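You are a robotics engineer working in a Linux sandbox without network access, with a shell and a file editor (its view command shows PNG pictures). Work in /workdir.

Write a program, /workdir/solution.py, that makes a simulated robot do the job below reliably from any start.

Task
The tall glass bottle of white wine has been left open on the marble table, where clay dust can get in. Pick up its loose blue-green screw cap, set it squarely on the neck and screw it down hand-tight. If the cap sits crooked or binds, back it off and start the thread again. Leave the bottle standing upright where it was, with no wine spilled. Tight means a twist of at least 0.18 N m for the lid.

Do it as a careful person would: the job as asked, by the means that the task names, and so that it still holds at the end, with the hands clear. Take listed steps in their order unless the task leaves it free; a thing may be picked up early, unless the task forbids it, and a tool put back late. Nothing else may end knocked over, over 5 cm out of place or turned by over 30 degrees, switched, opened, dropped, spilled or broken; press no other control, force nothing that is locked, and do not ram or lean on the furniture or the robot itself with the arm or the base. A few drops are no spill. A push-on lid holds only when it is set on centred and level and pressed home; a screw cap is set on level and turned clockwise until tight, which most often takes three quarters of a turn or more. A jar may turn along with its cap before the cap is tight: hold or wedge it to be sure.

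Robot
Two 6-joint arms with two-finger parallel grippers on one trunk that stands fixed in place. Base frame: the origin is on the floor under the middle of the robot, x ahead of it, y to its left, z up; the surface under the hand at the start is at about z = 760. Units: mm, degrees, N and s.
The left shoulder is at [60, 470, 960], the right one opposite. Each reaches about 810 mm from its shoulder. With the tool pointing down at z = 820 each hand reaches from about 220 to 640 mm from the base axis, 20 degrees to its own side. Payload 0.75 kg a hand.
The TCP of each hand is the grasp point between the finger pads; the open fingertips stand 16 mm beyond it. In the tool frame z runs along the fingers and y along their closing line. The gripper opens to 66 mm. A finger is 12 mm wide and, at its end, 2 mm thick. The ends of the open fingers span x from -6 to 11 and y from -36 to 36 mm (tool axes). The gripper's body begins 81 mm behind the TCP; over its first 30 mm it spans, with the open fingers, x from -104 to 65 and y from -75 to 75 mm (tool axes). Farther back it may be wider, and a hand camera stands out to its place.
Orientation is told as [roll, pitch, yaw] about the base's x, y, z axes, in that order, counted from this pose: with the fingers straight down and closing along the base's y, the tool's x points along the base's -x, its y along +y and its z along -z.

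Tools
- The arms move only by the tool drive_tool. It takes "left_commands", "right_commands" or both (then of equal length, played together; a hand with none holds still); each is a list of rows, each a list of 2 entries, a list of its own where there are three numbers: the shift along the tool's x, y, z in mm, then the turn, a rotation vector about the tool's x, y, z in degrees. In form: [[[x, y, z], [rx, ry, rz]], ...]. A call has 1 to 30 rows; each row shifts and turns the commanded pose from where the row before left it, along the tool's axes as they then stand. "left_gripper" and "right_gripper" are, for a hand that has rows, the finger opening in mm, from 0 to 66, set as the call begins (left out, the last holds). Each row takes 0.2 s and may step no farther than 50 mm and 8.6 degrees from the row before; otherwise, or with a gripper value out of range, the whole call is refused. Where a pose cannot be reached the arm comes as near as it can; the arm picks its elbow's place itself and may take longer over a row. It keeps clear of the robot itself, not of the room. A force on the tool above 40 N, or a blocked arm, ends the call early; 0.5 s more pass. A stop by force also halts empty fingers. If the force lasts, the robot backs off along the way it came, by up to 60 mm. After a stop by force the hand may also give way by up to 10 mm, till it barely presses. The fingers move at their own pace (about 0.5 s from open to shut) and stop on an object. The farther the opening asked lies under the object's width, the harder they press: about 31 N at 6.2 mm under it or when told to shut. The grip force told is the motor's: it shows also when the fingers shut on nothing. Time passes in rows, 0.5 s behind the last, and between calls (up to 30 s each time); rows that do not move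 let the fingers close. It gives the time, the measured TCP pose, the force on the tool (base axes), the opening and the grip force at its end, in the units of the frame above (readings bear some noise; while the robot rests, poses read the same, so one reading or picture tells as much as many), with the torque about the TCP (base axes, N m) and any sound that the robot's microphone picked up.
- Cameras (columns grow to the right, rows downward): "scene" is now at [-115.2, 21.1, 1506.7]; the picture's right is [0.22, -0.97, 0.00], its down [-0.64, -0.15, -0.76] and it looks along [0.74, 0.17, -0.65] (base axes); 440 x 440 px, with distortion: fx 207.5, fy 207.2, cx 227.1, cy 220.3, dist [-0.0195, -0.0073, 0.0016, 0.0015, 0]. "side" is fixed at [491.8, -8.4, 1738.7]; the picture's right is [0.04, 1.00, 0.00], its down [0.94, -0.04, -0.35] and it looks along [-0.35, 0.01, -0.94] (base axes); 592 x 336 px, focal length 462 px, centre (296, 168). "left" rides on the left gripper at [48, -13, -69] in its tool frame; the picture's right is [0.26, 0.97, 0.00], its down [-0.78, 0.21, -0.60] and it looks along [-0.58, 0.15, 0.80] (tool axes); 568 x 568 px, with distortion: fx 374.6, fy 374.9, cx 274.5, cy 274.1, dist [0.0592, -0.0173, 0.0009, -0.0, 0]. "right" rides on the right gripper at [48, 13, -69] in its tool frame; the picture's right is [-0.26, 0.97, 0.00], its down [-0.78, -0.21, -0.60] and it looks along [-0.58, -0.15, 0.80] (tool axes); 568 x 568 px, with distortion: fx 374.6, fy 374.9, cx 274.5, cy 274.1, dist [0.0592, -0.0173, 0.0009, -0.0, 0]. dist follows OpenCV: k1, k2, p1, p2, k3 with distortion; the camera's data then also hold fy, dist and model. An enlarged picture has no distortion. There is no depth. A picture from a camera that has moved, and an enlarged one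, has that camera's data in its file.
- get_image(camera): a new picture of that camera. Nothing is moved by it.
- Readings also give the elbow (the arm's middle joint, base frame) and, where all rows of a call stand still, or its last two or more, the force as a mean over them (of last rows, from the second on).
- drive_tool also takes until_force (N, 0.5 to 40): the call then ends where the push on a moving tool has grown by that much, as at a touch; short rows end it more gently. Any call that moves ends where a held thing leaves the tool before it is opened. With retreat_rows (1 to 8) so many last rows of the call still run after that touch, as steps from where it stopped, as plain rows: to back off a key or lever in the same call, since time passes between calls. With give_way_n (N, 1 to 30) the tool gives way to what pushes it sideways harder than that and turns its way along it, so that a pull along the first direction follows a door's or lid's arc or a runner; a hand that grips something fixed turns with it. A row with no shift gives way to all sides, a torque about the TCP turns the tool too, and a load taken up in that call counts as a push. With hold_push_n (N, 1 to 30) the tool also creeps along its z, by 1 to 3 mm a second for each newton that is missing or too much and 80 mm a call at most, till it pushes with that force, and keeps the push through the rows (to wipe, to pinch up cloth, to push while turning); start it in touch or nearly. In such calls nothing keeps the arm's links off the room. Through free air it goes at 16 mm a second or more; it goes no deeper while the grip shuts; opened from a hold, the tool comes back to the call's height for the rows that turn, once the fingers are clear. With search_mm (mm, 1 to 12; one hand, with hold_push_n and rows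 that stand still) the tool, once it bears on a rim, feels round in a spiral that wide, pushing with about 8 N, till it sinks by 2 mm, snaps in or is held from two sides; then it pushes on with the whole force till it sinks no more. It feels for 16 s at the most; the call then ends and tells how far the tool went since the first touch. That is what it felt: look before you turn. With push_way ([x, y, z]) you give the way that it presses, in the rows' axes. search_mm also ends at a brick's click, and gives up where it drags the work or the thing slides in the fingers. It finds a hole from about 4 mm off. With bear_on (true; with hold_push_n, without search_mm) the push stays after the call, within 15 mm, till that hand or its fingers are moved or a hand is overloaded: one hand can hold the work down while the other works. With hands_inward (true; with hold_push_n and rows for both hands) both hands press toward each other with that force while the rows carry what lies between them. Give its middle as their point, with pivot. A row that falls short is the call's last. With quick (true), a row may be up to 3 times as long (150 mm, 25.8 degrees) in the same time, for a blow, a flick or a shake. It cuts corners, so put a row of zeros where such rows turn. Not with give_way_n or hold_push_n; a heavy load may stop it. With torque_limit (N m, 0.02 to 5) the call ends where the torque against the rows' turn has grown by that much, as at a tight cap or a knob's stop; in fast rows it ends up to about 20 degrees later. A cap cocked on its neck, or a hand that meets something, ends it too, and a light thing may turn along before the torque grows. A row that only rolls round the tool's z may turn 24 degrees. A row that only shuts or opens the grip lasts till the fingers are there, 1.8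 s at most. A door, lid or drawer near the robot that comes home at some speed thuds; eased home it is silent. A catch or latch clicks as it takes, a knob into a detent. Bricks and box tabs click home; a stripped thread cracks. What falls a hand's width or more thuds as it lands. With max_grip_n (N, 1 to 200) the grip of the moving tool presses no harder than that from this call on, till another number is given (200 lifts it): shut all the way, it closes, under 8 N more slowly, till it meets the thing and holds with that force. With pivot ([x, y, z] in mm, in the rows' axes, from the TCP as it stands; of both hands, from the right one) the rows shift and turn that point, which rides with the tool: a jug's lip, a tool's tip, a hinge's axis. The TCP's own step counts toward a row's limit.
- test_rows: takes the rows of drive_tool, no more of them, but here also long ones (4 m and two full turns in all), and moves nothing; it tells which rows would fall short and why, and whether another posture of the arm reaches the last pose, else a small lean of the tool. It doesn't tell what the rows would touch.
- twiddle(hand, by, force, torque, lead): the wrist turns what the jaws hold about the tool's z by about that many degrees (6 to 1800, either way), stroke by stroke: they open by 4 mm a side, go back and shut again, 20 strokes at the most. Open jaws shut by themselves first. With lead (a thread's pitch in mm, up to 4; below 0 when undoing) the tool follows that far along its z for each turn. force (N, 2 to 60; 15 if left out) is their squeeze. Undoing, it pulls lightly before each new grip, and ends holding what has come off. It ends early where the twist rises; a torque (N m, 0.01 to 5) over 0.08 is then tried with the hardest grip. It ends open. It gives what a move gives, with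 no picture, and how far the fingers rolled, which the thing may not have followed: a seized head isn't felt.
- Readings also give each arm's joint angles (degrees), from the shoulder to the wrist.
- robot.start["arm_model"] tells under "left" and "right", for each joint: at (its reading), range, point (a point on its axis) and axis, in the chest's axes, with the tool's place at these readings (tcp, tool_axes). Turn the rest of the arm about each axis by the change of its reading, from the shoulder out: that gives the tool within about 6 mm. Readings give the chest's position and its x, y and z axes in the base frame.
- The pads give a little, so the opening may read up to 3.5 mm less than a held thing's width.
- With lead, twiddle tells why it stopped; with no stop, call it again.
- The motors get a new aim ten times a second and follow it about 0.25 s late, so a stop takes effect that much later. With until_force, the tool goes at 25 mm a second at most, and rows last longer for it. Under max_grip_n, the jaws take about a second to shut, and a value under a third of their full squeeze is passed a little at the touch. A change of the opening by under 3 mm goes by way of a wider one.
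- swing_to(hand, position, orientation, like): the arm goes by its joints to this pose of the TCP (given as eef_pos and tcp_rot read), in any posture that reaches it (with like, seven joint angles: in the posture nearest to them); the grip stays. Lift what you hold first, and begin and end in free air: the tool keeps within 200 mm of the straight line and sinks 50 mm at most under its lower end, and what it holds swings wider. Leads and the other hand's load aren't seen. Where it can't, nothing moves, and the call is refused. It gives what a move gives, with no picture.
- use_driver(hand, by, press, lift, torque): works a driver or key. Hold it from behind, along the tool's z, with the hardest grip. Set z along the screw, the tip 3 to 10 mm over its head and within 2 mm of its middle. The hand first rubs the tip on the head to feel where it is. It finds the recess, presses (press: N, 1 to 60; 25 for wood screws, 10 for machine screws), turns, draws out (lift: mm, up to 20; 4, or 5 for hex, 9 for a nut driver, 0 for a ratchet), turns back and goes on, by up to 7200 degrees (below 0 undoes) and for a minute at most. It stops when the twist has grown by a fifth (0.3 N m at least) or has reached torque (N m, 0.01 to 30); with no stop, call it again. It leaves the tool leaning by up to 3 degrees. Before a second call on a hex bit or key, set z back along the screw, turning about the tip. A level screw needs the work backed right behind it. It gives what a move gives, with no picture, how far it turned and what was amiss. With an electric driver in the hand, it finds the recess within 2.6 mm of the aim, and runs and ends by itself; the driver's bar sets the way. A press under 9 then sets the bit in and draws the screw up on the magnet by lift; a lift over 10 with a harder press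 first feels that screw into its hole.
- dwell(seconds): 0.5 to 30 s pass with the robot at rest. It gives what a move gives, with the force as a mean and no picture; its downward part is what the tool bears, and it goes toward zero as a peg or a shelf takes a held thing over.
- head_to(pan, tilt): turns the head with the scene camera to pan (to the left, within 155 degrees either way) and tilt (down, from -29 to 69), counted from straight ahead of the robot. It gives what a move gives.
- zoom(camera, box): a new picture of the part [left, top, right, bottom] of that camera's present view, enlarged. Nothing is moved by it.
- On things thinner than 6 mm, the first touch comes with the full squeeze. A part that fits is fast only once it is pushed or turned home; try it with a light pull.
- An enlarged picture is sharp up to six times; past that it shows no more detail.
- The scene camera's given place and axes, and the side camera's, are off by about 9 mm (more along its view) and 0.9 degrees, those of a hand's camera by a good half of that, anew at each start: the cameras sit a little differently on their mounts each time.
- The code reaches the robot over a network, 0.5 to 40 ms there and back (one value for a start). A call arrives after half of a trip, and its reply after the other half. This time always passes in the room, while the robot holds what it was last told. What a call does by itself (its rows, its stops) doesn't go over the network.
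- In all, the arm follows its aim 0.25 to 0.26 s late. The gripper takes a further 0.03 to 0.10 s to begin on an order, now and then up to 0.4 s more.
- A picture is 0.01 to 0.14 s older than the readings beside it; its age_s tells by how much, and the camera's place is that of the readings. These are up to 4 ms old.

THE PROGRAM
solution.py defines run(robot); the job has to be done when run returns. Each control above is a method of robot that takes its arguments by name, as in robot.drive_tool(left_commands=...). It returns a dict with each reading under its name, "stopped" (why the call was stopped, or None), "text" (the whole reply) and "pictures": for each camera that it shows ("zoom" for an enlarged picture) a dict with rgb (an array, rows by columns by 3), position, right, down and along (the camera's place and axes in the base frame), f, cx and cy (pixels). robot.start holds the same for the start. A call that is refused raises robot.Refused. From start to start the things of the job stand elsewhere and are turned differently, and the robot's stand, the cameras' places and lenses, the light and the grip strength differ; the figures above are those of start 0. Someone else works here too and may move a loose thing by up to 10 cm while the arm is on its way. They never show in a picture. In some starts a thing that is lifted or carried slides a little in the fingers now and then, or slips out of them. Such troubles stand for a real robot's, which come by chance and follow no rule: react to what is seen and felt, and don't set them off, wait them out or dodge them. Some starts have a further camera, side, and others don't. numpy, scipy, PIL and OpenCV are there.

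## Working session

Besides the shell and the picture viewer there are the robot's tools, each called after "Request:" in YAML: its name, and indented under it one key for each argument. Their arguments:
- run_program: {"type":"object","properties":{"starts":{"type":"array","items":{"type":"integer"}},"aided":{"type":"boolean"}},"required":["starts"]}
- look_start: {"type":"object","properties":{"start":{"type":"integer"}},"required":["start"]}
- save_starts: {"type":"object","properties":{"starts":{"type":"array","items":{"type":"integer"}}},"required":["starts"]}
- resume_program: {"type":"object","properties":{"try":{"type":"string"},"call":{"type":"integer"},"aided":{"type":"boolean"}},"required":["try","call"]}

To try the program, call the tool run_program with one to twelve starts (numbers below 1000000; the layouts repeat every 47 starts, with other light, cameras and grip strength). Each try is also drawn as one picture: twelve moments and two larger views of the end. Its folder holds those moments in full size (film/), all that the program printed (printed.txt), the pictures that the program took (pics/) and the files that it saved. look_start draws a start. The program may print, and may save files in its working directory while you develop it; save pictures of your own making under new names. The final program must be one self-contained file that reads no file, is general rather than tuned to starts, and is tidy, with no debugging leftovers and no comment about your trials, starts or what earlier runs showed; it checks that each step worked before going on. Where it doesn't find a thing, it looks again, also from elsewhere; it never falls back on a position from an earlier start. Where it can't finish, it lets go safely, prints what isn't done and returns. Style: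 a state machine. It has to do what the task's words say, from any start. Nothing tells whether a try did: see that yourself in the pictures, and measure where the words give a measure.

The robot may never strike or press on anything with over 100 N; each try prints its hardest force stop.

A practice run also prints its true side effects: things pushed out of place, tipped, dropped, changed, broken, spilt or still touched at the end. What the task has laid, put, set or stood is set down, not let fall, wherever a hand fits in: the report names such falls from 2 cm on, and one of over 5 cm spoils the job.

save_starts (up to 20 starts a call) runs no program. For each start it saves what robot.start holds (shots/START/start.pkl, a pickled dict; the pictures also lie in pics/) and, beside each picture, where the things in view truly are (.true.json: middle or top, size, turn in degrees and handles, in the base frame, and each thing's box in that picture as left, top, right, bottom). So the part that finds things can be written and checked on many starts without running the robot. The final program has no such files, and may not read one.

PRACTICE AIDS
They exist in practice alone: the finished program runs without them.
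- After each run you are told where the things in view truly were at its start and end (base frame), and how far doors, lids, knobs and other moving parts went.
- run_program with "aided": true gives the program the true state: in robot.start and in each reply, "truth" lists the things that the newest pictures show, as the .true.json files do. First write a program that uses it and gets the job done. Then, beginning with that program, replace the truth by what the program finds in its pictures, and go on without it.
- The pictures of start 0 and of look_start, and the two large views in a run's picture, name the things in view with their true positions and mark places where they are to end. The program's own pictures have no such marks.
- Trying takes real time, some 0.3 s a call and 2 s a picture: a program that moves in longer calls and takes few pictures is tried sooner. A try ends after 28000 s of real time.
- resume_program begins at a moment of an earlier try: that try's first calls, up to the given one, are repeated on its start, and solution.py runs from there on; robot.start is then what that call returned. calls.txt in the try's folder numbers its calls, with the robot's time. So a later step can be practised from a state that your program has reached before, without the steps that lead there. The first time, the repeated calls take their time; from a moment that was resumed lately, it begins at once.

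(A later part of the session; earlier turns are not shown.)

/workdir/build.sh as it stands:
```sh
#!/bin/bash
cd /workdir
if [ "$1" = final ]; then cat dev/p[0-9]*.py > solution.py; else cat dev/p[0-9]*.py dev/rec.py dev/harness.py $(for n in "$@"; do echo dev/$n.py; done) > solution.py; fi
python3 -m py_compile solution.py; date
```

```bash
cd /workdir && cat runs/042_start150/diag.txt | cut -c1-220; echo; cat runs/042_start142/diag.txt | cut -c1-220
```

```text
[0] SURVEY t=0 B([474 -39 908.0] yaw -91 tilt 0 ) C([370 -120 772.0] yaw 180 tilt 0 )
[25] [1.1, 0.0, -0.2, -4.3, -0.1, 1.9, 3.7, 3.1, 5.1, 0.1, 0.1, 0.1, 0.2, -0.3, 0.3, 0.9, -3.0, 1.9, 0.0, 1.2, -0.8, -0.4, 0.1, 0.3, 0.7, -5.9, 10.4, 0.1, -0.9, -0.2]
[25] FIND t=16 B([474 -39 908.0] yaw -91 tilt 0 ) C([370 -120 772.0] yaw 180 tilt 0 )
[27]      s BOTTLE 0.60 [ 482.8  -37.3 1053.2] d [ 2.8 -1.3 -2.8] tilt 0.2
[28]      s CAP_ON_TABLE 0.78 [ 381.8 -118.9  754.3] d [ 4.8 -1.  -5.7] tilt 1.0
[28] APPROACH t=16 B([474 -39 908.0] yaw -91 tilt 0 ) C([370 -120 772.0] yaw 180 tilt 0 )
[28]    PLAN right 45 [76. 26.] [-65.  90.   0.] 59 seat 71
[30]      s BOTTLE 0.60 [ 485.6  -37.4 1051.4] d [ 2.8 -0.1 -1.8] tilt 0.5
[32]      s BOTTLE 0.60 [ 485.8  -37.4 1051.2] d [ 3.  -0.1 -2. ] tilt 0.5
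[34]      s BOTTLE 0.60 [ 485.6  -37.4 1051.4] d [ 2.8 -0.1 -1.9] tilt 0.5
[34] PICK t=23 B([474 -39 908.0] yaw -91 tilt 0 ) C([370 -120 772.0] yaw 180 tilt 0 )
[35]      r CAP_ON_TABLE 0.71 [ 379.4 -121.1  760.8] d [-2.1 -2.2  6.5] tilt 0.5
[35]      on table 0.71 [ 379.4 -121.   772.8] [-0.    0.01  1.  ]
[35]    INJECT flip
[35] TURN_OVER t=23 B([474 -39 908.0] yaw -91 tilt 0 ) C([370 -120 772.0] yaw 180 tilt 0 )
[36]    TURN right take z [-0.09  0.57 -0.82] x [-0.14  0.81  0.57] put z [ 0.61  0.35 -0.71] x [-0.61 -0.35 -0.71] axis [ 0.   -0.01 -1.  ] -> [ 0.85  0.49 -0.17] [290.   0. 772.]
[38]      s BOTTLE 0.60 [ 485.6  -37.4 1051.3] d [ 2.8 -0.1 -1.9] tilt 0.5
[40]      s BOTTLE 0.60 [ 485.7  -37.4 1051.3] d [ 2.9 -0.1 -1.9] tilt 0.5
[42]      s BOTTLE 0.61 [ 485.7  -37.4 1051.3] d [ 2.9 -0.1 -1.9] tilt 0.5
[43]      r CAP 0.55 [ 377.5 -118.9  780.6] d [-1.9  2.  -4.3] tilt 177.7
[46]      r CAP 0.60 [ 377.8 -119.8  782.9] d [ 0.3 -1.   2.4] tilt 176.9
[53]      s BOTTLE 0.59 [ 484.5  -37.3 1052.1] d [ 1.7  0.  -1.1] tilt 0.5
[55]      s BOTTLE 0.61 [ 486.1  -37.4 1051. ] d [ 3.3 -0.1 -2.3] tilt 0.3
[62] RECOVER t=57 B([474 -39 908.0] yaw -91 tilt 0 ) C([242 -26 772.0] yaw -49 tilt 180 )
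[67] FIND t=65 B([474 -39 908.0] yaw -91 tilt 0 ) C([242 -26 772.0] yaw -49 tilt 180 )
[69]      s BOTTLE 0.61 [ 483.1  -37.3 1053.1] d [ 3.1 -1.3 -2.9] tilt 0.3
[70]      s anycap 0.00 [ 483.1  -37.3 1035.9] d [0. 0. 0.] tilt 0.0
[74]      s CAP_ON_TABLE 0.65 [247.5 -19.  763.3] d [-13.9   3.1   3.3] tilt 1.7
[74] APPROACH t=67 B([474 -39 908.0] yaw -91 tilt 0 ) C([242 -26 772.0] yaw -49 tilt 180 )
[74]    PLAN right 45 [76. 26.] [-65.  90.   0.] 59 seat 71
[76]      s BOTTLE 0.57 [ 483.5  -31.9 1051.4] d [ 0.4  5.4 -1.7] tilt 0.3
[78]      s BOTTLE 0.57 [ 483.9  -31.9 1051.1] d [ 0.8  5.4 -2. ] tilt 0.4
[80]      s BOTTLE 0.56 [ 484.   -32.  1051.1] d [ 0.9  5.4 -2.1] tilt 0.4
[82]   !! approach Refused('it found no way there; nothing moved')
[82] RECOVER t=73 B([474 -39 908.0] yaw -91 tilt 0 ) C([242 -26 772.0] yaw -49 tilt 180 )
[83] FIND t=77 B([474 -39 908.0] yaw -91 tilt 0 ) C([242 -26 772.0] yaw -49 tilt 180 )
[85]      s BOTTLE 0.56 [ 478.9  -31.2 1053.6] d [-1.1  0.8 -2.4] tilt 0.4
[86]      s CAP_ON_TABLE 0.65 [247.9 -19.1 762.5] d [-14.1   3.6   2.5] tilt 1.6
[86] APPROACH t=77 B([474 -39 908.0] yaw -91 tilt 0 ) C([242 -26 772.0] yaw -49 tilt 180 )
[86]    PLAN right 45 [71. 21.] [-80.  90.   0.] 55 seat 56
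[88]      s BOTTLE 0.56 [ 479.3  -31.2 1052.6] d [ 0.3  0.1 -1. ] tilt 0.5
[90]      s BOTTLE 0.56 [ 479.2  -31.2 1052.6] d [ 0.3  0.1 -1. ] tilt 0.5
[92]      s BOTTLE 0.56 [ 479.2  -31.2 1052.7] d [ 0.2  0.1 -0.9] tilt 0.5
[94]   !! approach Refused('it found no way there; nothing moved')
[94] RECOVER t=83 B([474 -39 908.0] yaw -91 tilt 0 ) C([242 -26 772.0] yaw -49 tilt 180 )
[95] FIND t=87 B([474 -39 908.0] yaw -91 tilt 0 ) C([242 -26 772.0] yaw -49 tilt 180 )
[97]      s BOTTLE 0.56 [ 478.6  -31.3 1053.8] d [-1.4  0.7 -2.2] tilt 0.4
[98]      s CAP_ON_TABLE 0.65 [247.9 -19.  762.6] d [-14.1   3.6   2.6] tilt 1.6
[98] APPROACH t=87 B([474 -39 908.0] yaw -91 tilt 0 ) C([242 -26 772.0] yaw -49 tilt 180 )
[98]    PLAN right 45 [76. 26.] [-65.  90.   0.] 48 seat 66
[100]      s BOTTLE 0.56 [ 479.2  -31.2 1052.8] d [ 0.7  0.1 -1. ] tilt 0.4
[102]      s BOTTLE 0.56 [ 479.1  -31.3 1052.8] d [ 0.5  0.  -1. ] tilt 0.5
[104]      s BOTTLE 0.56 [ 479.1  -31.3 1052.8] d [ 0.5  0.  -1. ] tilt 0.5
[106]   !! approach Refused('it found no way there; nothing moved')
[106] RECOVER t=93 B([474 -39 908.0] yaw -91 tilt 0 ) C([242 -26 772.0] yaw -49 tilt 180 )
[107] FIND t=96 B([474 -39 908.0] yaw -91 tilt 0 ) C([242 -26 772.0] yaw -49 tilt 180 )
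[109]      s BOTTLE 0.56 [ 478.9  -31.3 1053.7] d [-1.1  0.7 -2.3] tilt 0.4
[110]      s CAP_ON_TABLE 0.65 [247.9 -19.  762.6] d [-14.1   3.6   2.6] tilt 1.6
[110] APPROACH t=96 B([474 -39 908.0] yaw -91 tilt 0 ) C([242 -26 772.0] yaw -49 tilt 180 )
[110]    PLAN left 53 [-25. -75.] [61. 90.  0.] 49 seat -60
[112]      s BOTTLE 0.56 [ 478.8  -31.3 1053. ] d [-0.2  0.  -0.6] tilt 0.4
[114]      s BOTTLE 0.56 [ 478.9  -31.3 1052.9] d [ 0.  -0.  -0.8] tilt 0.4
[116]      s BOTTLE 0.56 [ 478.7  -31.3 1053.2] d [-0.2 -0.  -0.5] tilt 0.4
[118]      s BOTTLE 0.56 [ 478.2  -31.2 1053.6] d [-0.7  0.1 -0.1] tilt 0.5
[118] PICK t=104 B([474 -39 908.0] yaw -91 tilt 0 ) C([242 -26 772.0] yaw -49 tilt 180 )
[119]      l CAP_ON_TABLE 0.45 [246.  -24.  764.6] d [-2.2 -4.9  2. ] tilt 0.6
[119]      l CAP 0.62 [245.3 -22.4 785.3] d [-2.9 -3.3 -1.3] tilt 179.1
[119]      l CAP 0.26 [244.8 -21.3 782.3] d [ 0.6 -1.5 -0.1] tilt 90.0
[119]      way round [-0.5   0.87 -0.  ] -> [ 0.5  -0.87  0.  ]
[119]      on table 0.62 [245.4 -22.6 773.3] [ 0.01 -0.01 -1.  ]
[119] TURN_OVER t=104 B([474 -39 908.0] yaw -91 tilt 0 ) C([242 -26 772.0] yaw -49 tilt 180 )
[120]    TURN right take z [-0.24  0.52 -0.82] x [-0.34  0.74  0.57] put z [ 0.18 -0.68 -0.71] x [-0.18  0.68 -0.71] axis [ 0.01 -0.01 -1.  ] -> [ 0.26 -0.95 -0.16] [ 330. -120.  772.]
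[122]      s BOTTLE 0.56 [ 478.5  -31.2 1053.4] d [-0.4  0.1 -0.3] tilt 0.4
[124]      s BOTTLE 0.56 [ 478.6  -31.2 1053.4] d [-0.3  0.1 -0.2] tilt 0.4
[126]      s BOTTLE 0.54 [ 478.3  -31.2 1053.5] d [-0.6  0.2 -0.2] tilt 0.4
[128]      s BOTTLE 0.56 [ 478.6  -31.2 1053.5] d [-0.3  0.1 -0.2] tilt 0.4
[129]      r CAP 0.63 [249.2 -26.3 784.8] d [ 3.9 -3.9 -0.5] tilt 179.7
[132]      r CAP 0.63 [249.4 -26.1 784.7] d [ 0.2  0.2 -0.1] tilt 179.6
[139]      s BOTTLE 0.58 [ 475.7  -30.7 1055.5] d [-3.2  0.6  1.9] tilt 0.4
[141]      s BOTTLE 0.58 [ 479.7  -31.4 1052.1] d [ 0.8 -0.1 -1.6] tilt 0.6
[153] RECOVER t=147 B([474 -39 908.0] yaw -91 tilt 0 ) C([324 -120 777.0] yaw 15 tilt 90 )
[158] FIND t=157 B([474 -39 908.0] yaw -91 tilt 0 ) C([324 -120 777.0] yaw 15 tilt 90 )
[160]      s BOTTLE 0.56 [ 478.7  -31.3 1053.7] d [-1.3  0.7 -2.3] tilt 0.4
[161]      s CAP_ON_TABLE 0.31 [ 332.5 -110.7  760. ] d [ 0.   0.4 -0. ] tilt 0.4
[161]      s CAP 0.29 [ 333.  -110.7  781.4] d [ 0.5  0.4 -2.6] tilt 178.5
[161]      s CAP 0.33 [ 319.2 -112.3  772.7] d [-1.3 -1.2  0.7] tilt 74.2
[161]      s CAP 0.30 [ 320.3 -113.   769.9] d [-1.8  4.1 -2.1] tilt 84.6
[161]      s CAP 0.22 [ 334.3 -120.2  772.5] d [7.8 1.3 0.5] tilt 99.6
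[161]      s CAP 0.76 [ 335.5 -119.9  772.2] d [3.  3.2 0.2] tilt 88.4
[161]      s CAP 0.76 [ 335.9 -120.   771.7] d [-2.6  1.5 -0.3] tilt 88.3
[161]      s CAP 0.28 [ 342.  -114.5  772.2] d [-0.9  2.6  0.2] tilt 82.4
[161]      s CAP 0.76 [ 335.2 -119.8  772.8] d [-0.3  0.1  0.3] tilt 88.8
[161]      way round [-0.28  0.96  0.02] -> [ 0.28 -0.96 -0.02]
[161] APPROACH t=157 B([474 -39 908.0] yaw -91 tilt 0 ) C([324 -120 777.0] yaw 15 tilt 90 )
[161]    PLAN right 45 [71. 21.] [-80.  90.   0.] 45 seat 46
[163]      s BOTTLE 0.56 [ 479.2  -31.2 1052.8] d [ 0.5  0.1 -0.9] tilt 0.5
[165]      s BOTTLE 0.57 [ 479.2  -31.2 1052.8] d [ 0.5  0.1 -1. ] tilt 0.5
[167]      s BOTTLE 0.57 [ 479.2  -31.2 1052.7] d [ 0.5  0.1 -1. ] tilt 0.5
[167] PICK t=163 B([474 -39 908.0] yaw -91 tilt 0 ) C([324 -120 777.0] yaw 15 tilt 90 )
[168]      r CAP_ON_TABLE 0.25 [ 349.8 -112.1  755.8] d [18.  -3.8 -5.3] tilt 0.2
[168]      r CAP 0.26 [ 358.6 -106.   771. ] d [ 26.8   2.2 -14. ] tilt 179.7
[168]      r CAP 0.65 [ 336.1 -131.1  778.4] d [-0.1 -0.1  0.4] tilt 91.0
[168]      way round [-0.23  0.97 -0.02] -> [ 0.23 -0.97  0.02]
[168]      on table 0.65 [ 333.3 -119.4  778.2] [ 0.23 -0.97  0.02]
[168] TURN_OVER t=163 B([474 -39 908.0] yaw -91 tilt 0 ) C([324 -120 777.0] yaw 15 tilt 90 )
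[169]    TURN right take z [-0.13  0.56 -0.82] x [-0.19  0.8   0.57] put z [ 0.71  0.   -0.71] x [-0.71  0.   -0.71] axis [ 0.23 -0.97  0.02] -> [0.16 0.   0.99] [290.   0. 772.]
[171]      s BOTTLE 0.57 [ 479.   -31.2 1053. ] d [ 0.3  0.1 -0.7] tilt 0.5
[173]      s BOTTLE 0.57 [ 479.2  -31.3 1052.6] d [ 0.5  0.  -1.1] tilt 0.5
[175]      s BOTTLE 0.57 [ 479.2  -31.3 1052.7] d [ 0.5  0.  -1. ] tilt 0.5
[176]      r CAP 0.58 [ 328.9 -107.5  776. ] d [-1.6  0.2 -2. ] tilt 87.8
[179]      r CAP 0.54 [ 328.3 -106.7  775.9] d [-0.6  0.8 -0.1] tilt 89.8
[187]      s BOTTLE 0.56 [ 478.9  -31.1 1053. ] d [ 0.2  0.2 -0.7] tilt 0.4
[189]      s BOTTLE 0.61 [ 478.8  -31.1 1052.9] d [ 0.   0.2 -0.8] tilt 0.6
[191]      s BOTTLE 0.57 [ 479.6  -31.3 1052.5] d [ 0.9 -0.  -1.2] tilt 0.4
[203] RECOVER t=207 B([474 -39 908.0] yaw -91 tilt 0 ) C([285 -1 772.0] yaw 153 tilt 0 )
[207] FIND t=214 B([474 -39 908.0] yaw -91 tilt 0 ) C([285 -1 772.0] yaw 153 tilt 0 )
[209]      s BOTTLE 0.56 [ 479.5  -31.4 1053.5] d [-0.5  0.6 -2.5] tilt 0.3
[210]      s CAP_ON_TABLE 0.74 [294.4   5.6 754.1] d [ 2.9  0.2 -5.9] tilt 1.3
[210] APPROACH t=214 B([474 -39 908.0] yaw -91 tilt 0 ) C([285 -1 772.0] yaw 153 tilt 0 )
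[210]    PLAN left 53 [-25. -75.] [76. 90.  0.] 43 seat -50
[212]      s BOTTLE 0.56 [ 479.1  -31.2 1053.1] d [-0.4  0.2 -0.4] tilt 0.4
[214]      s BOTTLE 0.56 [ 479.3  -31.2 1053.2] d [-0.2  0.2 -0.4] tilt 0.4
[216]      s BOTTLE 0.56 [ 479.1  -31.2 1053. ] d [-0.4  0.2 -0.5] tilt 0.4
[218]      s BOTTLE 0.57 [ 479.   -31.2 1053.1] d [-0.5  0.2 -0.4] tilt 0.4
[218] PICK t=221 B([474 -39 908.0] yaw -91 tilt 0 ) C([285 -1 772.0] yaw 153 tilt 0 )
[219]      l CAP_ON_TABLE 0.62 [287.5   2.7 761. ] d [-6.6 -3.   6.9] tilt 0.8
[219]      on table 0.62 [287.4   2.8 773. ] [-0.01  0.01  1.  ]
[220]      l CAP_ON_TABLE 0.62 [288.2   2.4 760.9] d [ 0.7 -0.2 -0.1] tilt 0.3
[222]      l CAP_ON_TABLE 0.47 [287.6   2.3 760.6] d [-0.6 -0.1 -0.3] tilt 1.0
[230] CARRY t=233 B([474 -39 908.0] yaw -91 tilt 0 ) C([255 57 834.0] yaw 153 tilt 0 )
[231]      l anycap 0.65 [258.6  59.7 820.8] d [ 3.5 -0.7 -0.9] tilt 3.1
[231]    PLAN left 53 [-25. -75.] [76. 90.  0.] 43 seat -50
[233]      s BOTTLE 0.54 [ 479.   -31.2 1053. ] d [-0.5  0.2 -0.5] tilt 0.4
[235]      s BOTTLE 0.56 [ 477.5  -30.9 1054.4] d [-2.   0.6  0.9] tilt 0.6
[237]      s BOTTLE 0.57 [ 479.1  -31.2 1053. ] d [-0.4  0.3 -0.5] tilt 0.5
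[239]      s BOTTLE 0.56 [ 479.3  -31.3 1053. ] d [-0.2  0.2 -0.5] tilt 0.4
[239] STOP B([474 -39 908.0] yaw -91 tilt 0 ) C([478 -34 1105.0] yaw 164 tilt 1 )
[242]      s BOTTLE 0.57 [ 479.2  -31.2 1052.9] d [-0.3  0.3 -0.6] tilt 0.4
[244]      s BOTTLE 0.57 [ 479.1  -31.2 1053. ] d [-0.4  0.3 -0.5] tilt 0.4
[246]      s BOTTLE 0.57 [ 479.1  -31.2 1053.1] d [-0.4  0.3 -0.4] tilt 0.4
[248]      s BOTTLE 0.56 [ 478.9  -31.2 1053.3] d [-0.6  0.2 -0.2] tilt 0.4
[250]      s BOTTLE 0.56 [ 479.   -31.2 1053.2] d [-0.5  0.2 -0.3] tilt 0.4
[268] END B([474 -39 908.0] yaw -91 tilt 0 ) C([286 116 772.0] yaw 154 tilt 0 )

[0] SURVEY t=0 B([395 4 908.0] yaw -171 tilt 0 ) C([370 -70 772.0] yaw 180 tilt 0 )
[25] [0.6, -0.8, 0.3, -0.2, -2.3, 0.6, 1.8, 2.3, 2.0, 0.0, -0.4, -0.5, -0.9, -0.1, -0.1, 1.9, -1.0, -0.5, -4.6, 4.9, 2.1, 0.5, 0.3, 0.4, 1.6, -1.8, 16.4, -0.1, 0.3, -0.5]
[25] FIND t=16 B([395 4 908.0] yaw -171 tilt 0 ) C([370 -70 772.0] yaw 180 tilt 0 )
[27]      s BOTTLE 0.58 [ 397.1    3.1 1060.6] d [-4.9 -0.9  4.6] tilt 0.3
[28]      s CAP_ON_TABLE 0.78 [380.3 -70.7 756.7] d [ 2.7 -0.6 -3.3] tilt 0.7
[28] APPROACH t=16 B([395 4 908.0] yaw -171 tilt 0 ) C([370 -70 772.0] yaw 180 tilt 0 )
[28]    PLAN right 45 [85. 35.] [-54.  90.   0.] 63 seat 80
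[30]      s BOTTLE 0.59 [ 396.3    3.  1060.7] d [-0.8 -0.   0.1] tilt 1.1
[32]      s BOTTLE 0.59 [ 396.3    3.1 1060.9] d [-0.9  0.   0.3] tilt 1.1
[34]      s BOTTLE 0.58 [ 396.5    3.1 1060.7] d [-0.7  0.   0.1] tilt 1.0
[34] PICK t=25 B([395 4 908.0] yaw -171 tilt 0 ) C([370 -70 772.0] yaw 180 tilt 0 )
[35]      r CAP_ON_TABLE 0.64 [376.2 -69.7 761.1] d [-4.   1.   4.4] tilt 0.3
[35]      on table 0.64 [376.2 -69.7 773.1] [0.01 0.   1.  ]
[35]    INJECT flip
[35] TURN_OVER t=25 B([395 4 908.0] yaw -171 tilt 0 ) C([370 -70 772.0] yaw 180 tilt 0 )
[36]    TURN right take z [ 0.53  0.47 -0.71] x [-0.53 -0.47 -0.71] put z [ 0.15 -0.55 -0.82] x [ 0.21 -0.79  0.57] axis [-0.01 -0.   -1.  ] -> [ 0.25 -0.95 -0.17] [ 290. -120.  772.]
[38]      s BOTTLE 0.58 [ 396.6    3.1 1060.5] d [-0.5 -0.  -0.1] tilt 1.1
[40]      s BOTTLE 0.58 [ 396.5    3.1 1060.5] d [-0.6 -0.  -0.1] tilt 1.1
[42]      s BOTTLE 0.58 [ 396.5    3.1 1060.7] d [-0.7  0.   0.1] tilt 1.0
[43]      r CAP 0.45 [383.8 -65.8 777.3] d [ 7.6  3.8 -7.8] tilt 177.9
[46]      r CAP 0.43 [382.9 -67.3 780.2] d [-1.  -1.4  2.9] tilt 177.3
[53]      s BOTTLE 0.63 [ 397.5    3.  1059.9] d [ 0.4 -0.1 -0.7] tilt 1.0
[55]      s BOTTLE 0.61 [ 394.6    3.1 1062.9] d [-2.6  0.   2.3] tilt 0.2
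[71] RECOVER t=68 B([395 4 908.0] yaw -171 tilt 0 ) C([292 -111 776.0] yaw -162 tilt 90 )
[76] FIND t=77 B([395 4 908.0] yaw -171 tilt 0 ) C([292 -111 776.0] yaw -164 tilt 90 )
[78]      s BOTTLE 0.58 [ 397.3    3.  1060.5] d [-4.7 -1.   4.5] tilt 0.4
[79]      s CAP_ON_TABLE 0.31 [ 303.6 -113.3  759.8] d [ 1.1  1.5 -0.2] tilt 0.4
[79]      s CAP 0.31 [ 297.4 -115.   784.4] d [-5.1 -0.2  0.4] tilt 179.5
[79]      s CAP 0.35 [ 288.1 -115.4  773.8] d [-2.4 -0.5  1.8] tilt 85.5
[79]      s CAP 0.36 [ 289.8 -115.3  771.7] d [-2.3  5.6 -0.3] tilt 79.9
[79]      s CAP 0.21 [ 294.7 -125.7  771. ] d [-1.8 -0.5 -1. ] tilt 90.3
[79]      s CAP 0.71 [ 304.4 -122.6  773.3] d [1.9 4.2 1.3] tilt 87.5
[79]      s CAP 0.71 [ 304.8 -122.7  772.7] d [-3.7  2.5  0.7] tilt 87.4
[79]      s CAP 0.27 [ 309.2 -122.   768.8] d [-3.7 -1.2 -3.2] tilt 87.8
[79]      s CAP 0.71 [ 303.9 -122.5  774.4] d [-0.5  0.2  0.6] tilt 88.3
[79]      way round [-0.29  0.96  0.03] -> [-0.29  0.96  0.03]
[79] APPROACH t=77 B([395 4 908.0] yaw -171 tilt 0 ) C([292 -111 776.0] yaw -164 tilt 90 )
[79]    PLAN right 45 [84. 34.] [-54.  90.   0.] 63 seat 79
[81]      s BOTTLE 0.58 [ 396.6    3.1 1060.5] d [-0.7  0.   0. ] tilt 1.1
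[83]      s BOTTLE 0.58 [ 396.4    3.1 1060.7] d [-0.9  0.   0.2] tilt 1.0
[85]      s BOTTLE 0.58 [ 396.3    3.1 1060.7] d [-0.9  0.   0.3] tilt 1.0
[85] PICK t=83 B([395 4 908.0] yaw -171 tilt 0 ) C([292 -111 776.0] yaw -164 tilt 90 )
[86]      r CAP_ON_TABLE 0.27 [ 314.8 -100.   751.5] d [ 14.4  11.  -11.3] tilt 0.6
[86]      r CAP 0.26 [320.3 -95.3 767.6] d [ 19.9  15.7 -19.1] tilt 179.3
[86]      r CAP 0.75 [ 300.4 -123.2  778.4] d [ 0.  -0.   0.1] tilt 90.4
[86]      way round [-0.26  0.97 -0.01] -> [-0.26  0.97 -0.01]
[86]      on table 0.75 [ 297.3 -111.6  778.3] [-0.26  0.97 -0.01]
[86]    INJECT flip
[86] TURN_OVER t=83 B([395 4 908.0] yaw -171 tilt 0 ) C([292 -111 776.0] yaw -164 tilt 90 )
[87]    TURN right take z [-0.15  0.55 -0.82] x [-0.21  0.79  0.57] put z [ 0.61  0.35 -0.71] x [-0.61 -0.35 -0.71] axis [ 0.26 -0.97  0.01] -> [0.14 0.08 0.99] [330. 160. 772.]
[89]      s BOTTLE 0.58 [ 396.7    3.  1060.4] d [-0.6  0.  -0.1] tilt 1.1
[91]      s BOTTLE 0.58 [ 396.6    3.1 1060.4] d [-0.6  0.  -0. ] tilt 1.1
[93]      s BOTTLE 0.58 [ 396.6    3.1 1060.5] d [-0.7  0.   0. ] tilt 1.0
[94]      r CAP 0.57 [ 296.2 -104.1  779.3] d [ 2.  -4.1  1. ] tilt 89.9
[97]      r CAP 0.58 [ 295.9 -104.1  778.7] d [-0.3  0.  -0.6] tilt 90.1
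[104]      s BOTTLE 0.58 [ 396.5    3.1 1060.6] d [-0.7  0.   0.2] tilt 1.0
[106]      s BOTTLE 0.58 [ 396.5    3.1 1060.7] d [-0.8  0.   0.2] tilt 1.0
[108]      s BOTTLE 0.58 [ 396.6    3.  1060.5] d [-0.7 -0.   0. ] tilt 1.0
[110]      s BOTTLE 0.58 [ 396.5    3.  1060.5] d [-0.7 -0.   0.1] tilt 1.0
[112]      s BOTTLE 0.53 [ 394.9    3.  1062.7] d [-2.4 -0.   2.2] tilt 0.3
[114]      s BOTTLE 0.67 [ 394.4    3.  1063.1] d [-2.9 -0.   2.6] tilt 0.2
[116]      s BOTTLE 0.58 [ 395.3    3.1 1062. ] d [-2.   0.   1.6] tilt 0.6
[127] RECOVER t=131 B([395 4 908.0] yaw -171 tilt 0 ) C([322 163 772.0] yaw -141 tilt 180 )
[132] FIND t=141 B([395 4 908.0] yaw -171 tilt 0 ) C([322 163 772.0] yaw -141 tilt 180 )
[134]      s BOTTLE 0.58 [ 396.9    3.1 1060.8] d [-5.1 -0.9  4.8] tilt 0.3
[135]      s CAP_ON_TABLE 0.61 [331.  162.8 760.8] d [-12.9  -5.    0.8] tilt 0.9
[135] APPROACH t=141 B([395 4 908.0] yaw -171 tilt 0 ) C([322 163 772.0] yaw -141 tilt 180 )
[135]    PLAN left 45 [-34. -84.] [55. 90.  0.] 63 seat -79
[137]      s BOTTLE 0.58 [ 396.     3.  1061.1] d [-0.9 -0.1  0.3] tilt 0.9
[139]      s BOTTLE 0.57 [ 396.1    3.  1061.3] d [-0.9 -0.   0.4] tilt 0.7
[141]      s BOTTLE 0.57 [ 395.8    3.  1061.5] d [-1.1 -0.   0.6] tilt 0.7
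[141] PICK t=147 B([395 4 908.0] yaw -171 tilt 0 ) C([322 163 772.0] yaw -141 tilt 180 )
[142]      l CAP_ON_TABLE 0.44 [336.3 166.7 766.9] d [5.2 3.7 6.1] tilt 1.0
[142]      l CAP 0.64 [333.1 169.3 788.7] d [1.9 6.3 3.9] tilt 178.6
[142]      l CAP 0.27 [320.1 179.  782.7] d [ 3.7 -2.7 -3. ] tilt 90.5
[142]      way round [ 0.8  -0.61 -0.01] -> [-0.8   0.61  0.01]
[142]      on table 0.64 [333.4 169.3 776.7] [ 0.02 -0.   -1.  ]
[142] TURN_OVER t=147 B([395 4 908.0] yaw -171 tilt 0 ) C([322 163 772.0] yaw -141 tilt 180 )
[143]    TURN left take z [-0.29 -0.5  -0.82] x [-0.41 -0.71  0.57] put z [ 0.18 -0.68 -0.71] x [-0.18  0.68 -0.71] axis [ 0.02 -0.   -1.  ] -> [ 0.23 -0.96 -0.16] [ 290. -120.  772.]
[145]      s BOTTLE 0.58 [ 396.     3.1 1061.2] d [-0.9 -0.   0.4] tilt 0.9
[147]      s BOTTLE 0.58 [ 396.5    3.1 1060.7] d [-0.5 -0.  -0.2] tilt 1.1
[149]      s BOTTLE 0.58 [ 396.     3.  1061.3] d [-0.9 -0.   0.4] tilt 0.9
[150]      l CAP 0.63 [326.3 162.5 786.8] d [-6.8 -6.8 -1.9] tilt 179.0
[152]      l CAP 0.62 [326.6 163.  786.9] d [0.3 0.5 0.1] tilt 179.5
[158]      s BOTTLE 0.59 [ 395.7    3.  1061.6] d [-1.2 -0.   0.7] tilt 0.7
[160]      s BOTTLE 0.62 [ 393.7    3.  1063.8] d [-3.2 -0.1  2.9] tilt 0.4
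[162]      s BOTTLE 0.59 [ 393.4    2.9 1063.9] d [-3.5 -0.1  3.1] tilt 0.1
[164]      s BOTTLE 0.68 [ 393.9    3.  1063.6] d [-3.1 -0.   2.7] tilt 0.1
[174] RECOVER t=191 B([395 4 908.0] yaw -171 tilt 0 ) C([285 -115 777.0] yaw 16 tilt 90 )
[179] FIND t=200 B([395 4 908.0] yaw -171 tilt 0 ) C([285 -115 777.0] yaw 16 tilt 90 )
[181]      s BOTTLE 0.58 [ 397.1    3.1 1060.5] d [-4.9 -0.9  4.5] tilt 0.3
[182]      s CAP_ON_TABLE 0.31 [ 298.3 -113.2  759.2] d [ 4.2  0.6 -0.8] tilt 0.6
[182]      s CAP 0.28 [ 296.7 -111.1  785.4] d [2.6 2.6 1.4] tilt 179.8
[182]      s CAP 0.43 [ 282.3 -114.9  774.6] d [ 0.2 -1.2  2.6] tilt 79.9
[182]      s CAP 0.36 [ 281.7 -115.9  772.1] d [-2.   3.8  0.1] tilt 80.4
[182]      s CAP 0.24 [ 286.  -122.   770.4] d [-2.1  2.1 -1.6] tilt 100.2
[182]      s CAP 0.74 [ 295.7 -123.2  774.6] d [1.6 2.6 2.6] tilt 88.1
[182]      s CAP 0.74 [ 296.1 -123.2  774.1] d [-4.1  0.9  2.1] tilt 88.1
[182]      s CAP 0.26 [ 300.2 -122.8  769.5] d [-4.4 -3.1 -2.5] tilt 81.7
[182]      s CAP 0.74 [ 295.3 -123.   775.6] d [-0.7  0.2  1. ] tilt 88.8
[182]      way round [-0.29  0.96  0.02] -> [ 0.29 -0.96 -0.02]
[182] APPROACH t=200 B([395 4 908.0] yaw -171 tilt 0 ) C([285 -115 777.0] yaw 16 tilt 90 )
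[182]    PLAN right 45 [80. 30.] [-69.  90.   0.] 58 seat 65
[184]      s BOTTLE 0.58 [ 396.6    3.1 1060.5] d [-0.5 -0.  -0.1] tilt 1.1
[186]      s BOTTLE 0.58 [ 396.5    3.1 1060.7] d [-0.7 -0.   0.1] tilt 1.0
[188]      s BOTTLE 0.58 [ 396.5    3.1 1060.6] d [-0.6 -0.   0.1] tilt 1.0
[188] PICK t=207 B([395 4 908.0] yaw -171 tilt 0 ) C([285 -115 777.0] yaw 16 tilt 90 )
[189]      r CAP_ON_TABLE 0.24 [ 306.5 -101.7  753. ] d [ 14.6   9.8 -10.8] tilt 0.2
[189]      r CAP 0.23 [310.  -98.7 770.7] d [ 18.2  12.9 -17.1] tilt 179.6
[189]      r CAP 0.65 [ 293.  -123.9  778.7] d [-0.1 -0.3  0.3] tilt 90.4
[189]      way round [-0.27  0.96 -0.01] -> [ 0.27 -0.96  0.01]
[189]      on table 0.65 [ 289.8 -112.3  778.6] [ 0.27 -0.96  0.01]
[189] TURN_OVER t=207 B([395 4 908.0] yaw -171 tilt 0 ) C([285 -115 777.0] yaw 16 tilt 90 )
[190]    TURN right take z [-0.19  0.68 -0.71] x [ 0.19 -0.68 -0.71] put z [ 0.41  0.41 -0.82] x [0.58 0.58 0.57] axis [ 0.27 -0.96  0.01] -> [0.12 0.12 0.99] [330. 160. 772.]
[192]      s BOTTLE 0.58 [ 396.5    3.1 1060.5] d [-0.6 -0.  -0. ] tilt 1.1
[194]      s BOTTLE 0.58 [ 396.9    3.1 1060.3] d [-0.3  0.  -0.3] tilt 1.1
[196]      s BOTTLE 0.58 [ 396.5    3.1 1060.7] d [-0.7  0.   0.2] tilt 1.0
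[197]      r CAP 0.71 [ 287.7 -103.7  777.9] d [ 1.2 -3.  -0.5] tilt 90.6
[200]      r CAP 0.71 [ 287.8 -103.6  778. ] d [0.  0.1 0.1] tilt 90.5
[207]      s BOTTLE 0.58 [ 396.5    3.1 1060.5] d [-0.6 -0.   0. ] tilt 1.0
[209]      s BOTTLE 0.58 [ 396.5    3.1 1060.6] d [-0.6 -0.   0.1] tilt 1.0
[211]      s BOTTLE 0.58 [ 396.3    3.  1060.9] d [-0.8 -0.   0.4] tilt 0.9
[213]      s BOTTLE 0.57 [ 396.7    3.1 1060.3] d [-0.5  0.  -0.2] tilt 1.0
[215]      s BOTTLE 0.53 [ 397.5    3.  1061.7] d [ 0.3 -0.1  1.1] tilt 0.8
[217]      s BOTTLE 0.58 [ 398.2    3.2 1059.2] d [ 1.1  0.1 -1.3] tilt 1.0
[219]      s BOTTLE 0.66 [ 401.     3.3 1056.3] d [ 3.9  0.2 -4.3] tilt 0.9
[221]      s BOTTLE 0.68 [ 394.6    3.1 1062.9] d [-2.6  0.   2.4] tilt 0.1
[234] RECOVER t=269 B([395 4 908.0] yaw -171 tilt 0 ) C([319 162 772.0] yaw 72 tilt 0 )
[241] FIND t=285 B([395 4 908.0] yaw -171 tilt 0 ) C([319 162 772.0] yaw 72 tilt 0 )
[243]      s BOTTLE 0.58 [ 397.2    3.  1060.5] d [-4.8 -1.   4.5] tilt 0.4
[244]      s CAP_ON_TABLE 0.77 [330.5 162.1 757. ] d [ 2.6  0.8 -3. ] tilt 0.7
[244] APPROACH t=285 B([395 4 908.0] yaw -171 tilt 0 ) C([319 162 772.0] yaw 72 tilt 0 )
[244]    PLAN left 45 [-29. -79.] [69. 90.  0.] 58 seat -64
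[246]      s BOTTLE 0.58 [ 396.5    3.1 1060.7] d [-0.7  0.   0.2] tilt 1.1
[248]      s BOTTLE 0.58 [ 396.8    3.1 1060.4] d [-0.4  0.  -0.2] tilt 1.1
[250]      s BOTTLE 0.58 [ 396.7    3.1 1060.4] d [-0.5  0.  -0.1] tilt 1.1
[250] PICK t=291 B([395 4 908.0] yaw -171 tilt 0 ) C([319 162 772.0] yaw 72 tilt 0 )
[251]      l CAP_ON_TABLE 0.68 [331.2 166.7 764. ] d [0.8 4.5 7. ] tilt 1.0
[251]      on table 0.68 [331.1 166.5 776. ] [-0.01 -0.01  1.  ]
[252]      l CAP_ON_TABLE 0.69 [326.3 162.3 764.1] d [-4.9 -4.4  0.1] tilt 0.3
[255]      l CAP_ON_TABLE 0.60 [323.6 160.2 764.6] d [-2.7 -2.2  0.6] tilt 0.8
[263] CARRY t=303 B([395 4 908.0] yaw -171 tilt 0 ) C([280 206 845.0] yaw 75 tilt 3 )
[264]      l anycap 0.65 [283.6 205.  836.9] d [-0.6 -0.2  1.9] tilt 1.6
[264]    PLAN left 45 [-29. -79.] [69. 90.  0.] 58 seat -64
[266]      s BOTTLE 0.59 [ 396.5    3.1 1060.6] d [-0.7  0.   0.1] tilt 1.1
[268]      s BOTTLE 0.58 [ 396.6    3.1 1060.6] d [-0.6  0.   0.1] tilt 1.1
[270]      s BOTTLE 0.58 [ 396.6    3.  1060.6] d [-0.5 -0.   0.1] tilt 1.0
[272]      s BOTTLE 0.58 [ 396.6    3.  1060.4] d [-0.6 -0.1 -0.1] tilt 1.0
[272] STOP B([395 4 908.0] yaw -171 tilt 0 ) C([393 5 1107.0] yaw 64 tilt 0 )
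[275]      s BOTTLE 0.58 [ 396.5    3.  1060.7] d [-0.7 -0.   0.2] tilt 1.0
[277]      s BOTTLE 0.58 [ 396.4    3.  1060.7] d [-0.8 -0.   0.2] tilt 1.0
[279]      s BOTTLE 0.58 [ 396.4    3.  1060.8] d [-0.8 -0.   0.2] tilt 1.0
[281]      s BOTTLE 0.59 [ 396.5    3.1 1060.6] d [-0.7  0.   0.1] tilt 1.1
[283]      s BOTTLE 0.59 [ 396.6    3.1 1060.5] d [-0.6  0.  -0.1] tilt 1.1
[297] END B([395 4 908.0] yaw -171 tilt 0 ) C([328 164 772.0] yaw 80 tilt 0 )
```

Request:
run_program:
  starts: [148,152]
  aided: true

```text
start 148: the program ran to its end; ended at 244 s after 220 calls; force stops 0; side effects: none; picture: runs/043_start148/film.png
truly, at the start (base frame, mm): white wine bottle middle [391.0, 165.0, 908.0], turned -20.0 degrees; unfired clay tile middle [450.0, -535.0, 765.0], turned 174.0 degrees; glaze jar lid middle [580.0, 120.0, 844.0], turned -90.0 degrees; calliper leg middle [329.0, -647.0, 766.0], turned to 0.0 degrees (shut 0.0, open 60.0); calliper wing nut middle [255.0, -670.0, 774.0], turned to 0.0 degrees (shut 0.0, open 180.0); lid middle [370.0, -20.0, 772.0], turned -180.0 degrees
truly, at the end (base frame, mm): white wine bottle middle [391.0, 165.0, 908.0], turned -20.0 degrees; small spray bottle trigger middle [543.0, 599.0, 940.0], turned to -0.0 degrees (shut 0.0, open 20.0); round paintbrush middle [666.0, 382.0, 847.0], turned -148.0 degrees; glaze jar lid middle [580.0, 120.0, 844.0], turned -90.0 degrees; filbert paintbrush middle [681.0, 396.0, 858.0], turned -141.0 degrees; bisque tile middle [550.0, 270.0, 764.0], turned -176.0 degrees; banding wheel top middle [610.0, -240.0, 817.0], turned to 0.0 degrees (shut 0.0, open 360.0); small round sponge middle [560.0, 410.0, 774.0]; small spray bottle middle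 [548.0, 569.0, 872.0], turned -80.0 degrees; liner paintbrush middle [699.0, 389.0, 850.0], turned -132.0 degrees; mop paintbrush middle [700.0, 329.0, 829.0], turned -162.0 degrees; flat paintbrush middle [705.0, 375.0, 845.0], turned -169.0 degrees; flat paintbrush middle [691.0, 389.0, 830.0], turned -144.0 degrees; detail paintbrush middle [714.0, 341.0, 849.0], turned -125.0 degrees; flat paintbrush middle [709.0, 334.0, 834.0], turned -163.0 degrees; round paintbrush middle [705.0, 370.0, 834.0], turned -117.0 degrees
truly, parts that move: calliper leg turns from 0 (shut) to 60 (open) degrees: 0 at the start, 0 to 0 on the way, 0 at the end; calliper wing nut turns from 0 (shut) to 180 (open) degrees: 0 at the start, 0 to 0 on the way, 0 at the end; small spray bottle trigger turns from 0 (shut) to 20 (open) degrees: -0 at the start, -0 to -0 on the way, -0 at the end; banding wheel top turns from 0 (shut) to 360 (open) degrees: 0 at the start, 0 to 0 on the way, 0 at the end
carry: the cap has slipped out of the left hand

start 152: the program ran to its end; ended at 103 s after 115 calls; force stops 0; side effects: none; picture: runs/043_start152/film.png
truly, at the start (base frame, mm): white wine bottle middle [479.0, 17.0, 908.0], turned -75.0 degrees; lid middle [370.0, -70.0, 772.0], turned 180.0 degrees; glaze jar lid middle [580.0, 70.0, 844.0], turned -90.0 degrees; stirring stick middle [579.0, -80.0, 853.0], turned -177.0 degrees
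truly, at the end (base frame, mm): white wine bottle middle [479.0, 17.0, 908.0], turned -75.0 degrees; small spray bottle trigger middle [543.0, 548.0, 940.0], turned to -0.0 degrees (shut 0.0, open 20.0); small spray bottle middle [549.0, 519.0, 872.0], turned -80.0 degrees; banding wheel top middle [610.0, -290.0, 817.0], turned to 0.0 degrees (shut 0.0, open 360.0); round paintbrush middle [666.0, 332.0, 847.0], turned -148.0 degrees; lid middle [335.0, -197.0, 772.0], turned 175.0 degrees; filbert paintbrush middle [682.0, 345.0, 858.0], turned -141.0 degrees; small round sponge middle [560.0, 360.0, 774.0]; stirring stick middle [579.0, -80.0, 853.0], turned -177.0 degrees; liner paintbrush middle [699.0, 338.0, 850.0], turned -132.0 degrees; bisque tile middle [550.0, 220.0, 764.0], turned -176.0 degrees; flat paintbrush middle [691.0, 339.0, 830.0], turned -144.0 degrees; flat paintbrush middle [705.0, 325.0, 845.0], turned -169.0 degrees; banding wheel middle [610.0, -290.0, 781.0], turned 180.0 degrees; mop paintbrush middle [700.0, 278.0, 829.0], turned -162.0 degrees; glaze jar lid middle [580.0, 70.0, 844.0], turned -90.0 degrees
truly, parts that move: banding wheel top turns from 0 (shut) to 360 (open) degrees: 0 at the start, 0 to 0 on the way, 0 at the end; small spray bottle trigger turns from 0 (shut) to 20 (open) degrees: -0 at the start, -0 to -0 on the way, -0 at the end
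carry: the cap has slipped out of the right hand
```

```bash
cd /workdir && for s in 148 152; do echo == $s; grep -v " s BOTTLE" runs/043_start$s/diag.txt | grep -E "^\[[0-9]+\] [A-Z]|INJECT|!!|TURN" | cut -c1-200; done; ./build.sh moved cover
```

```text
== 148
[0] SURVEY t=0 B([391 165 908.0] yaw -20 tilt 0 ) C([370 -20 772.0] yaw -180 tilt 0 )
[25] FIND t=17 B([391 165 908.0] yaw -20 tilt 0 ) C([370 -20 772.0] yaw -180 tilt 0 )
[28] APPROACH t=17 B([391 165 908.0] yaw -20 tilt 0 ) C([370 -20 772.0] yaw -180 tilt 0 )
[40] PICK t=30 B([391 165 908.0] yaw -20 tilt 0 ) C([370 -20 772.0] yaw -180 tilt 0 )
[48] CARRY t=39 B([391 165 908.0] yaw -20 tilt 0 ) C([326 14 843.0] yaw -180 tilt 0 )
[52]    INJECT slip at [ 383.   33. 1139.]
[54]   !! carry Trouble('the cap has slipped out of the left hand')
[54] RECOVER t=48 B([391 165 908.0] yaw -20 tilt 0 ) C([357 -260 772.0] yaw -150 tilt 180 )
[57] FIND t=54 B([391 165 908.0] yaw -20 tilt 0 ) C([357 -260 772.0] yaw -150 tilt 180 )
[60] APPROACH t=54 B([391 165 908.0] yaw -20 tilt 0 ) C([357 -260 772.0] yaw -150 tilt 180 )
[66] PICK t=60 B([391 165 908.0] yaw -20 tilt 0 ) C([357 -260 772.0] yaw -150 tilt 180 )
[67] TURN_OVER t=60 B([391 165 908.0] yaw -20 tilt 0 ) C([357 -260 772.0] yaw -150 tilt 180 )
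[68]    TURN right take z [-0.1  -0.57 -0.82] x [-0.14 -0.81  0.57] put z [-0.18  0.68 -0.71] x [ 0.18 -0.68 -0.71] axis [ 0.02  0.   -1.  ] -> [-0.23  0.96 -0.17] [290. -80. 772.]
[95] RECOVER t=101 B([391 165 908.0] yaw -20 tilt 0 ) C([285 -83 777.0] yaw -165 tilt 90 )
[99] FIND t=110 B([391 165 908.0] yaw -20 tilt 0 ) C([285 -83 777.0] yaw -165 tilt 90 )
[102] APPROACH t=110 B([391 165 908.0] yaw -20 tilt 0 ) C([285 -83 777.0] yaw -165 tilt 90 )
[114] PICK t=121 B([391 165 908.0] yaw -20 tilt 0 ) C([285 -83 777.0] yaw -165 tilt 90 )
[115] TURN_OVER t=121 B([391 165 908.0] yaw -20 tilt 0 ) C([285 -83 777.0] yaw -165 tilt 90 )
[117]    TURN left take z [ 0.15 -0.55 -0.82] x [ 0.22 -0.79  0.57] put z [ 0.71  0.   -0.71] x [-0.71  0.   -0.71] axis [-0.26  0.96 -0.01] -> [ 0.18 -0.    0.98] [330.   0. 772.]
[156] RECOVER t=175 B([391 165 908.0] yaw -20 tilt 0 ) C([327 -6 772.0] yaw 34 tilt 0 )
[161] FIND t=186 B([391 165 908.0] yaw -20 tilt 0 ) C([327 -6 772.0] yaw 34 tilt 0 )
[164] APPROACH t=186 B([391 165 908.0] yaw -20 tilt 0 ) C([327 -6 772.0] yaw 34 tilt 0 )
[172] PICK t=195 B([391 165 908.0] yaw -20 tilt 0 ) C([327 -6 772.0] yaw 34 tilt 0 )
[180] CARRY t=204 B([391 165 908.0] yaw -20 tilt 0 ) C([285 32 842.0] yaw 34 tilt 0 )
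[189] STOP B([391 165 908.0] yaw -20 tilt 0 ) C([394 164 1106.0] yaw 1 tilt 0 )
[220] END B([391 165 908.0] yaw -20 tilt 0 ) C([332 -11 772.0] yaw 34 tilt 0 )
== 152
[0] SURVEY t=0 B([479 17 908.0] yaw -75 tilt 0 ) C([370 -70 772.0] yaw 180 tilt 0 )
[25] FIND t=16 B([479 17 908.0] yaw -75 tilt 0 ) C([370 -70 772.0] yaw 180 tilt 0 )
[28] APPROACH t=16 B([479 17 908.0] yaw -75 tilt 0 ) C([370 -70 772.0] yaw 180 tilt 0 )
[34] PICK t=25 B([479 17 908.0] yaw -75 tilt 0 ) C([370 -70 772.0] yaw 180 tilt 0 )
[43] CARRY t=34 B([479 17 908.0] yaw -75 tilt 0 ) C([336 -117 842.0] yaw 180 tilt 1 )
[49]    INJECT slip at [ 332. -120. 1125.]
[51]   !! carry Trouble('the cap has slipped out of the right hand')
[51] RECOVER t=44 B([479 17 908.0] yaw -75 tilt 0 ) C([336 -116 772.0] yaw -177 tilt 0 )
[54] FIND t=48 B([479 17 908.0] yaw -75 tilt 0 ) C([336 -116 772.0] yaw -177 tilt 0 )
[57] APPROACH t=48 B([479 17 908.0] yaw -75 tilt 0 ) C([336 -116 772.0] yaw -177 tilt 0 )
[63] PICK t=55 B([479 17 908.0] yaw -75 tilt 0 ) C([336 -116 772.0] yaw -177 tilt 0 )
[80] CARRY t=70 B([479 17 908.0] yaw -75 tilt 0 ) C([301 -162 841.0] yaw -177 tilt 1 )
[89] STOP B([479 17 908.0] yaw -75 tilt 0 ) C([474 17 1109.0] yaw -170 tilt 1 )
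[115] END B([479 17 908.0] yaw -75 tilt 0 ) C([335 -197 772.0] yaw 175 tilt 0 )
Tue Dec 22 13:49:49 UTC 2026
```

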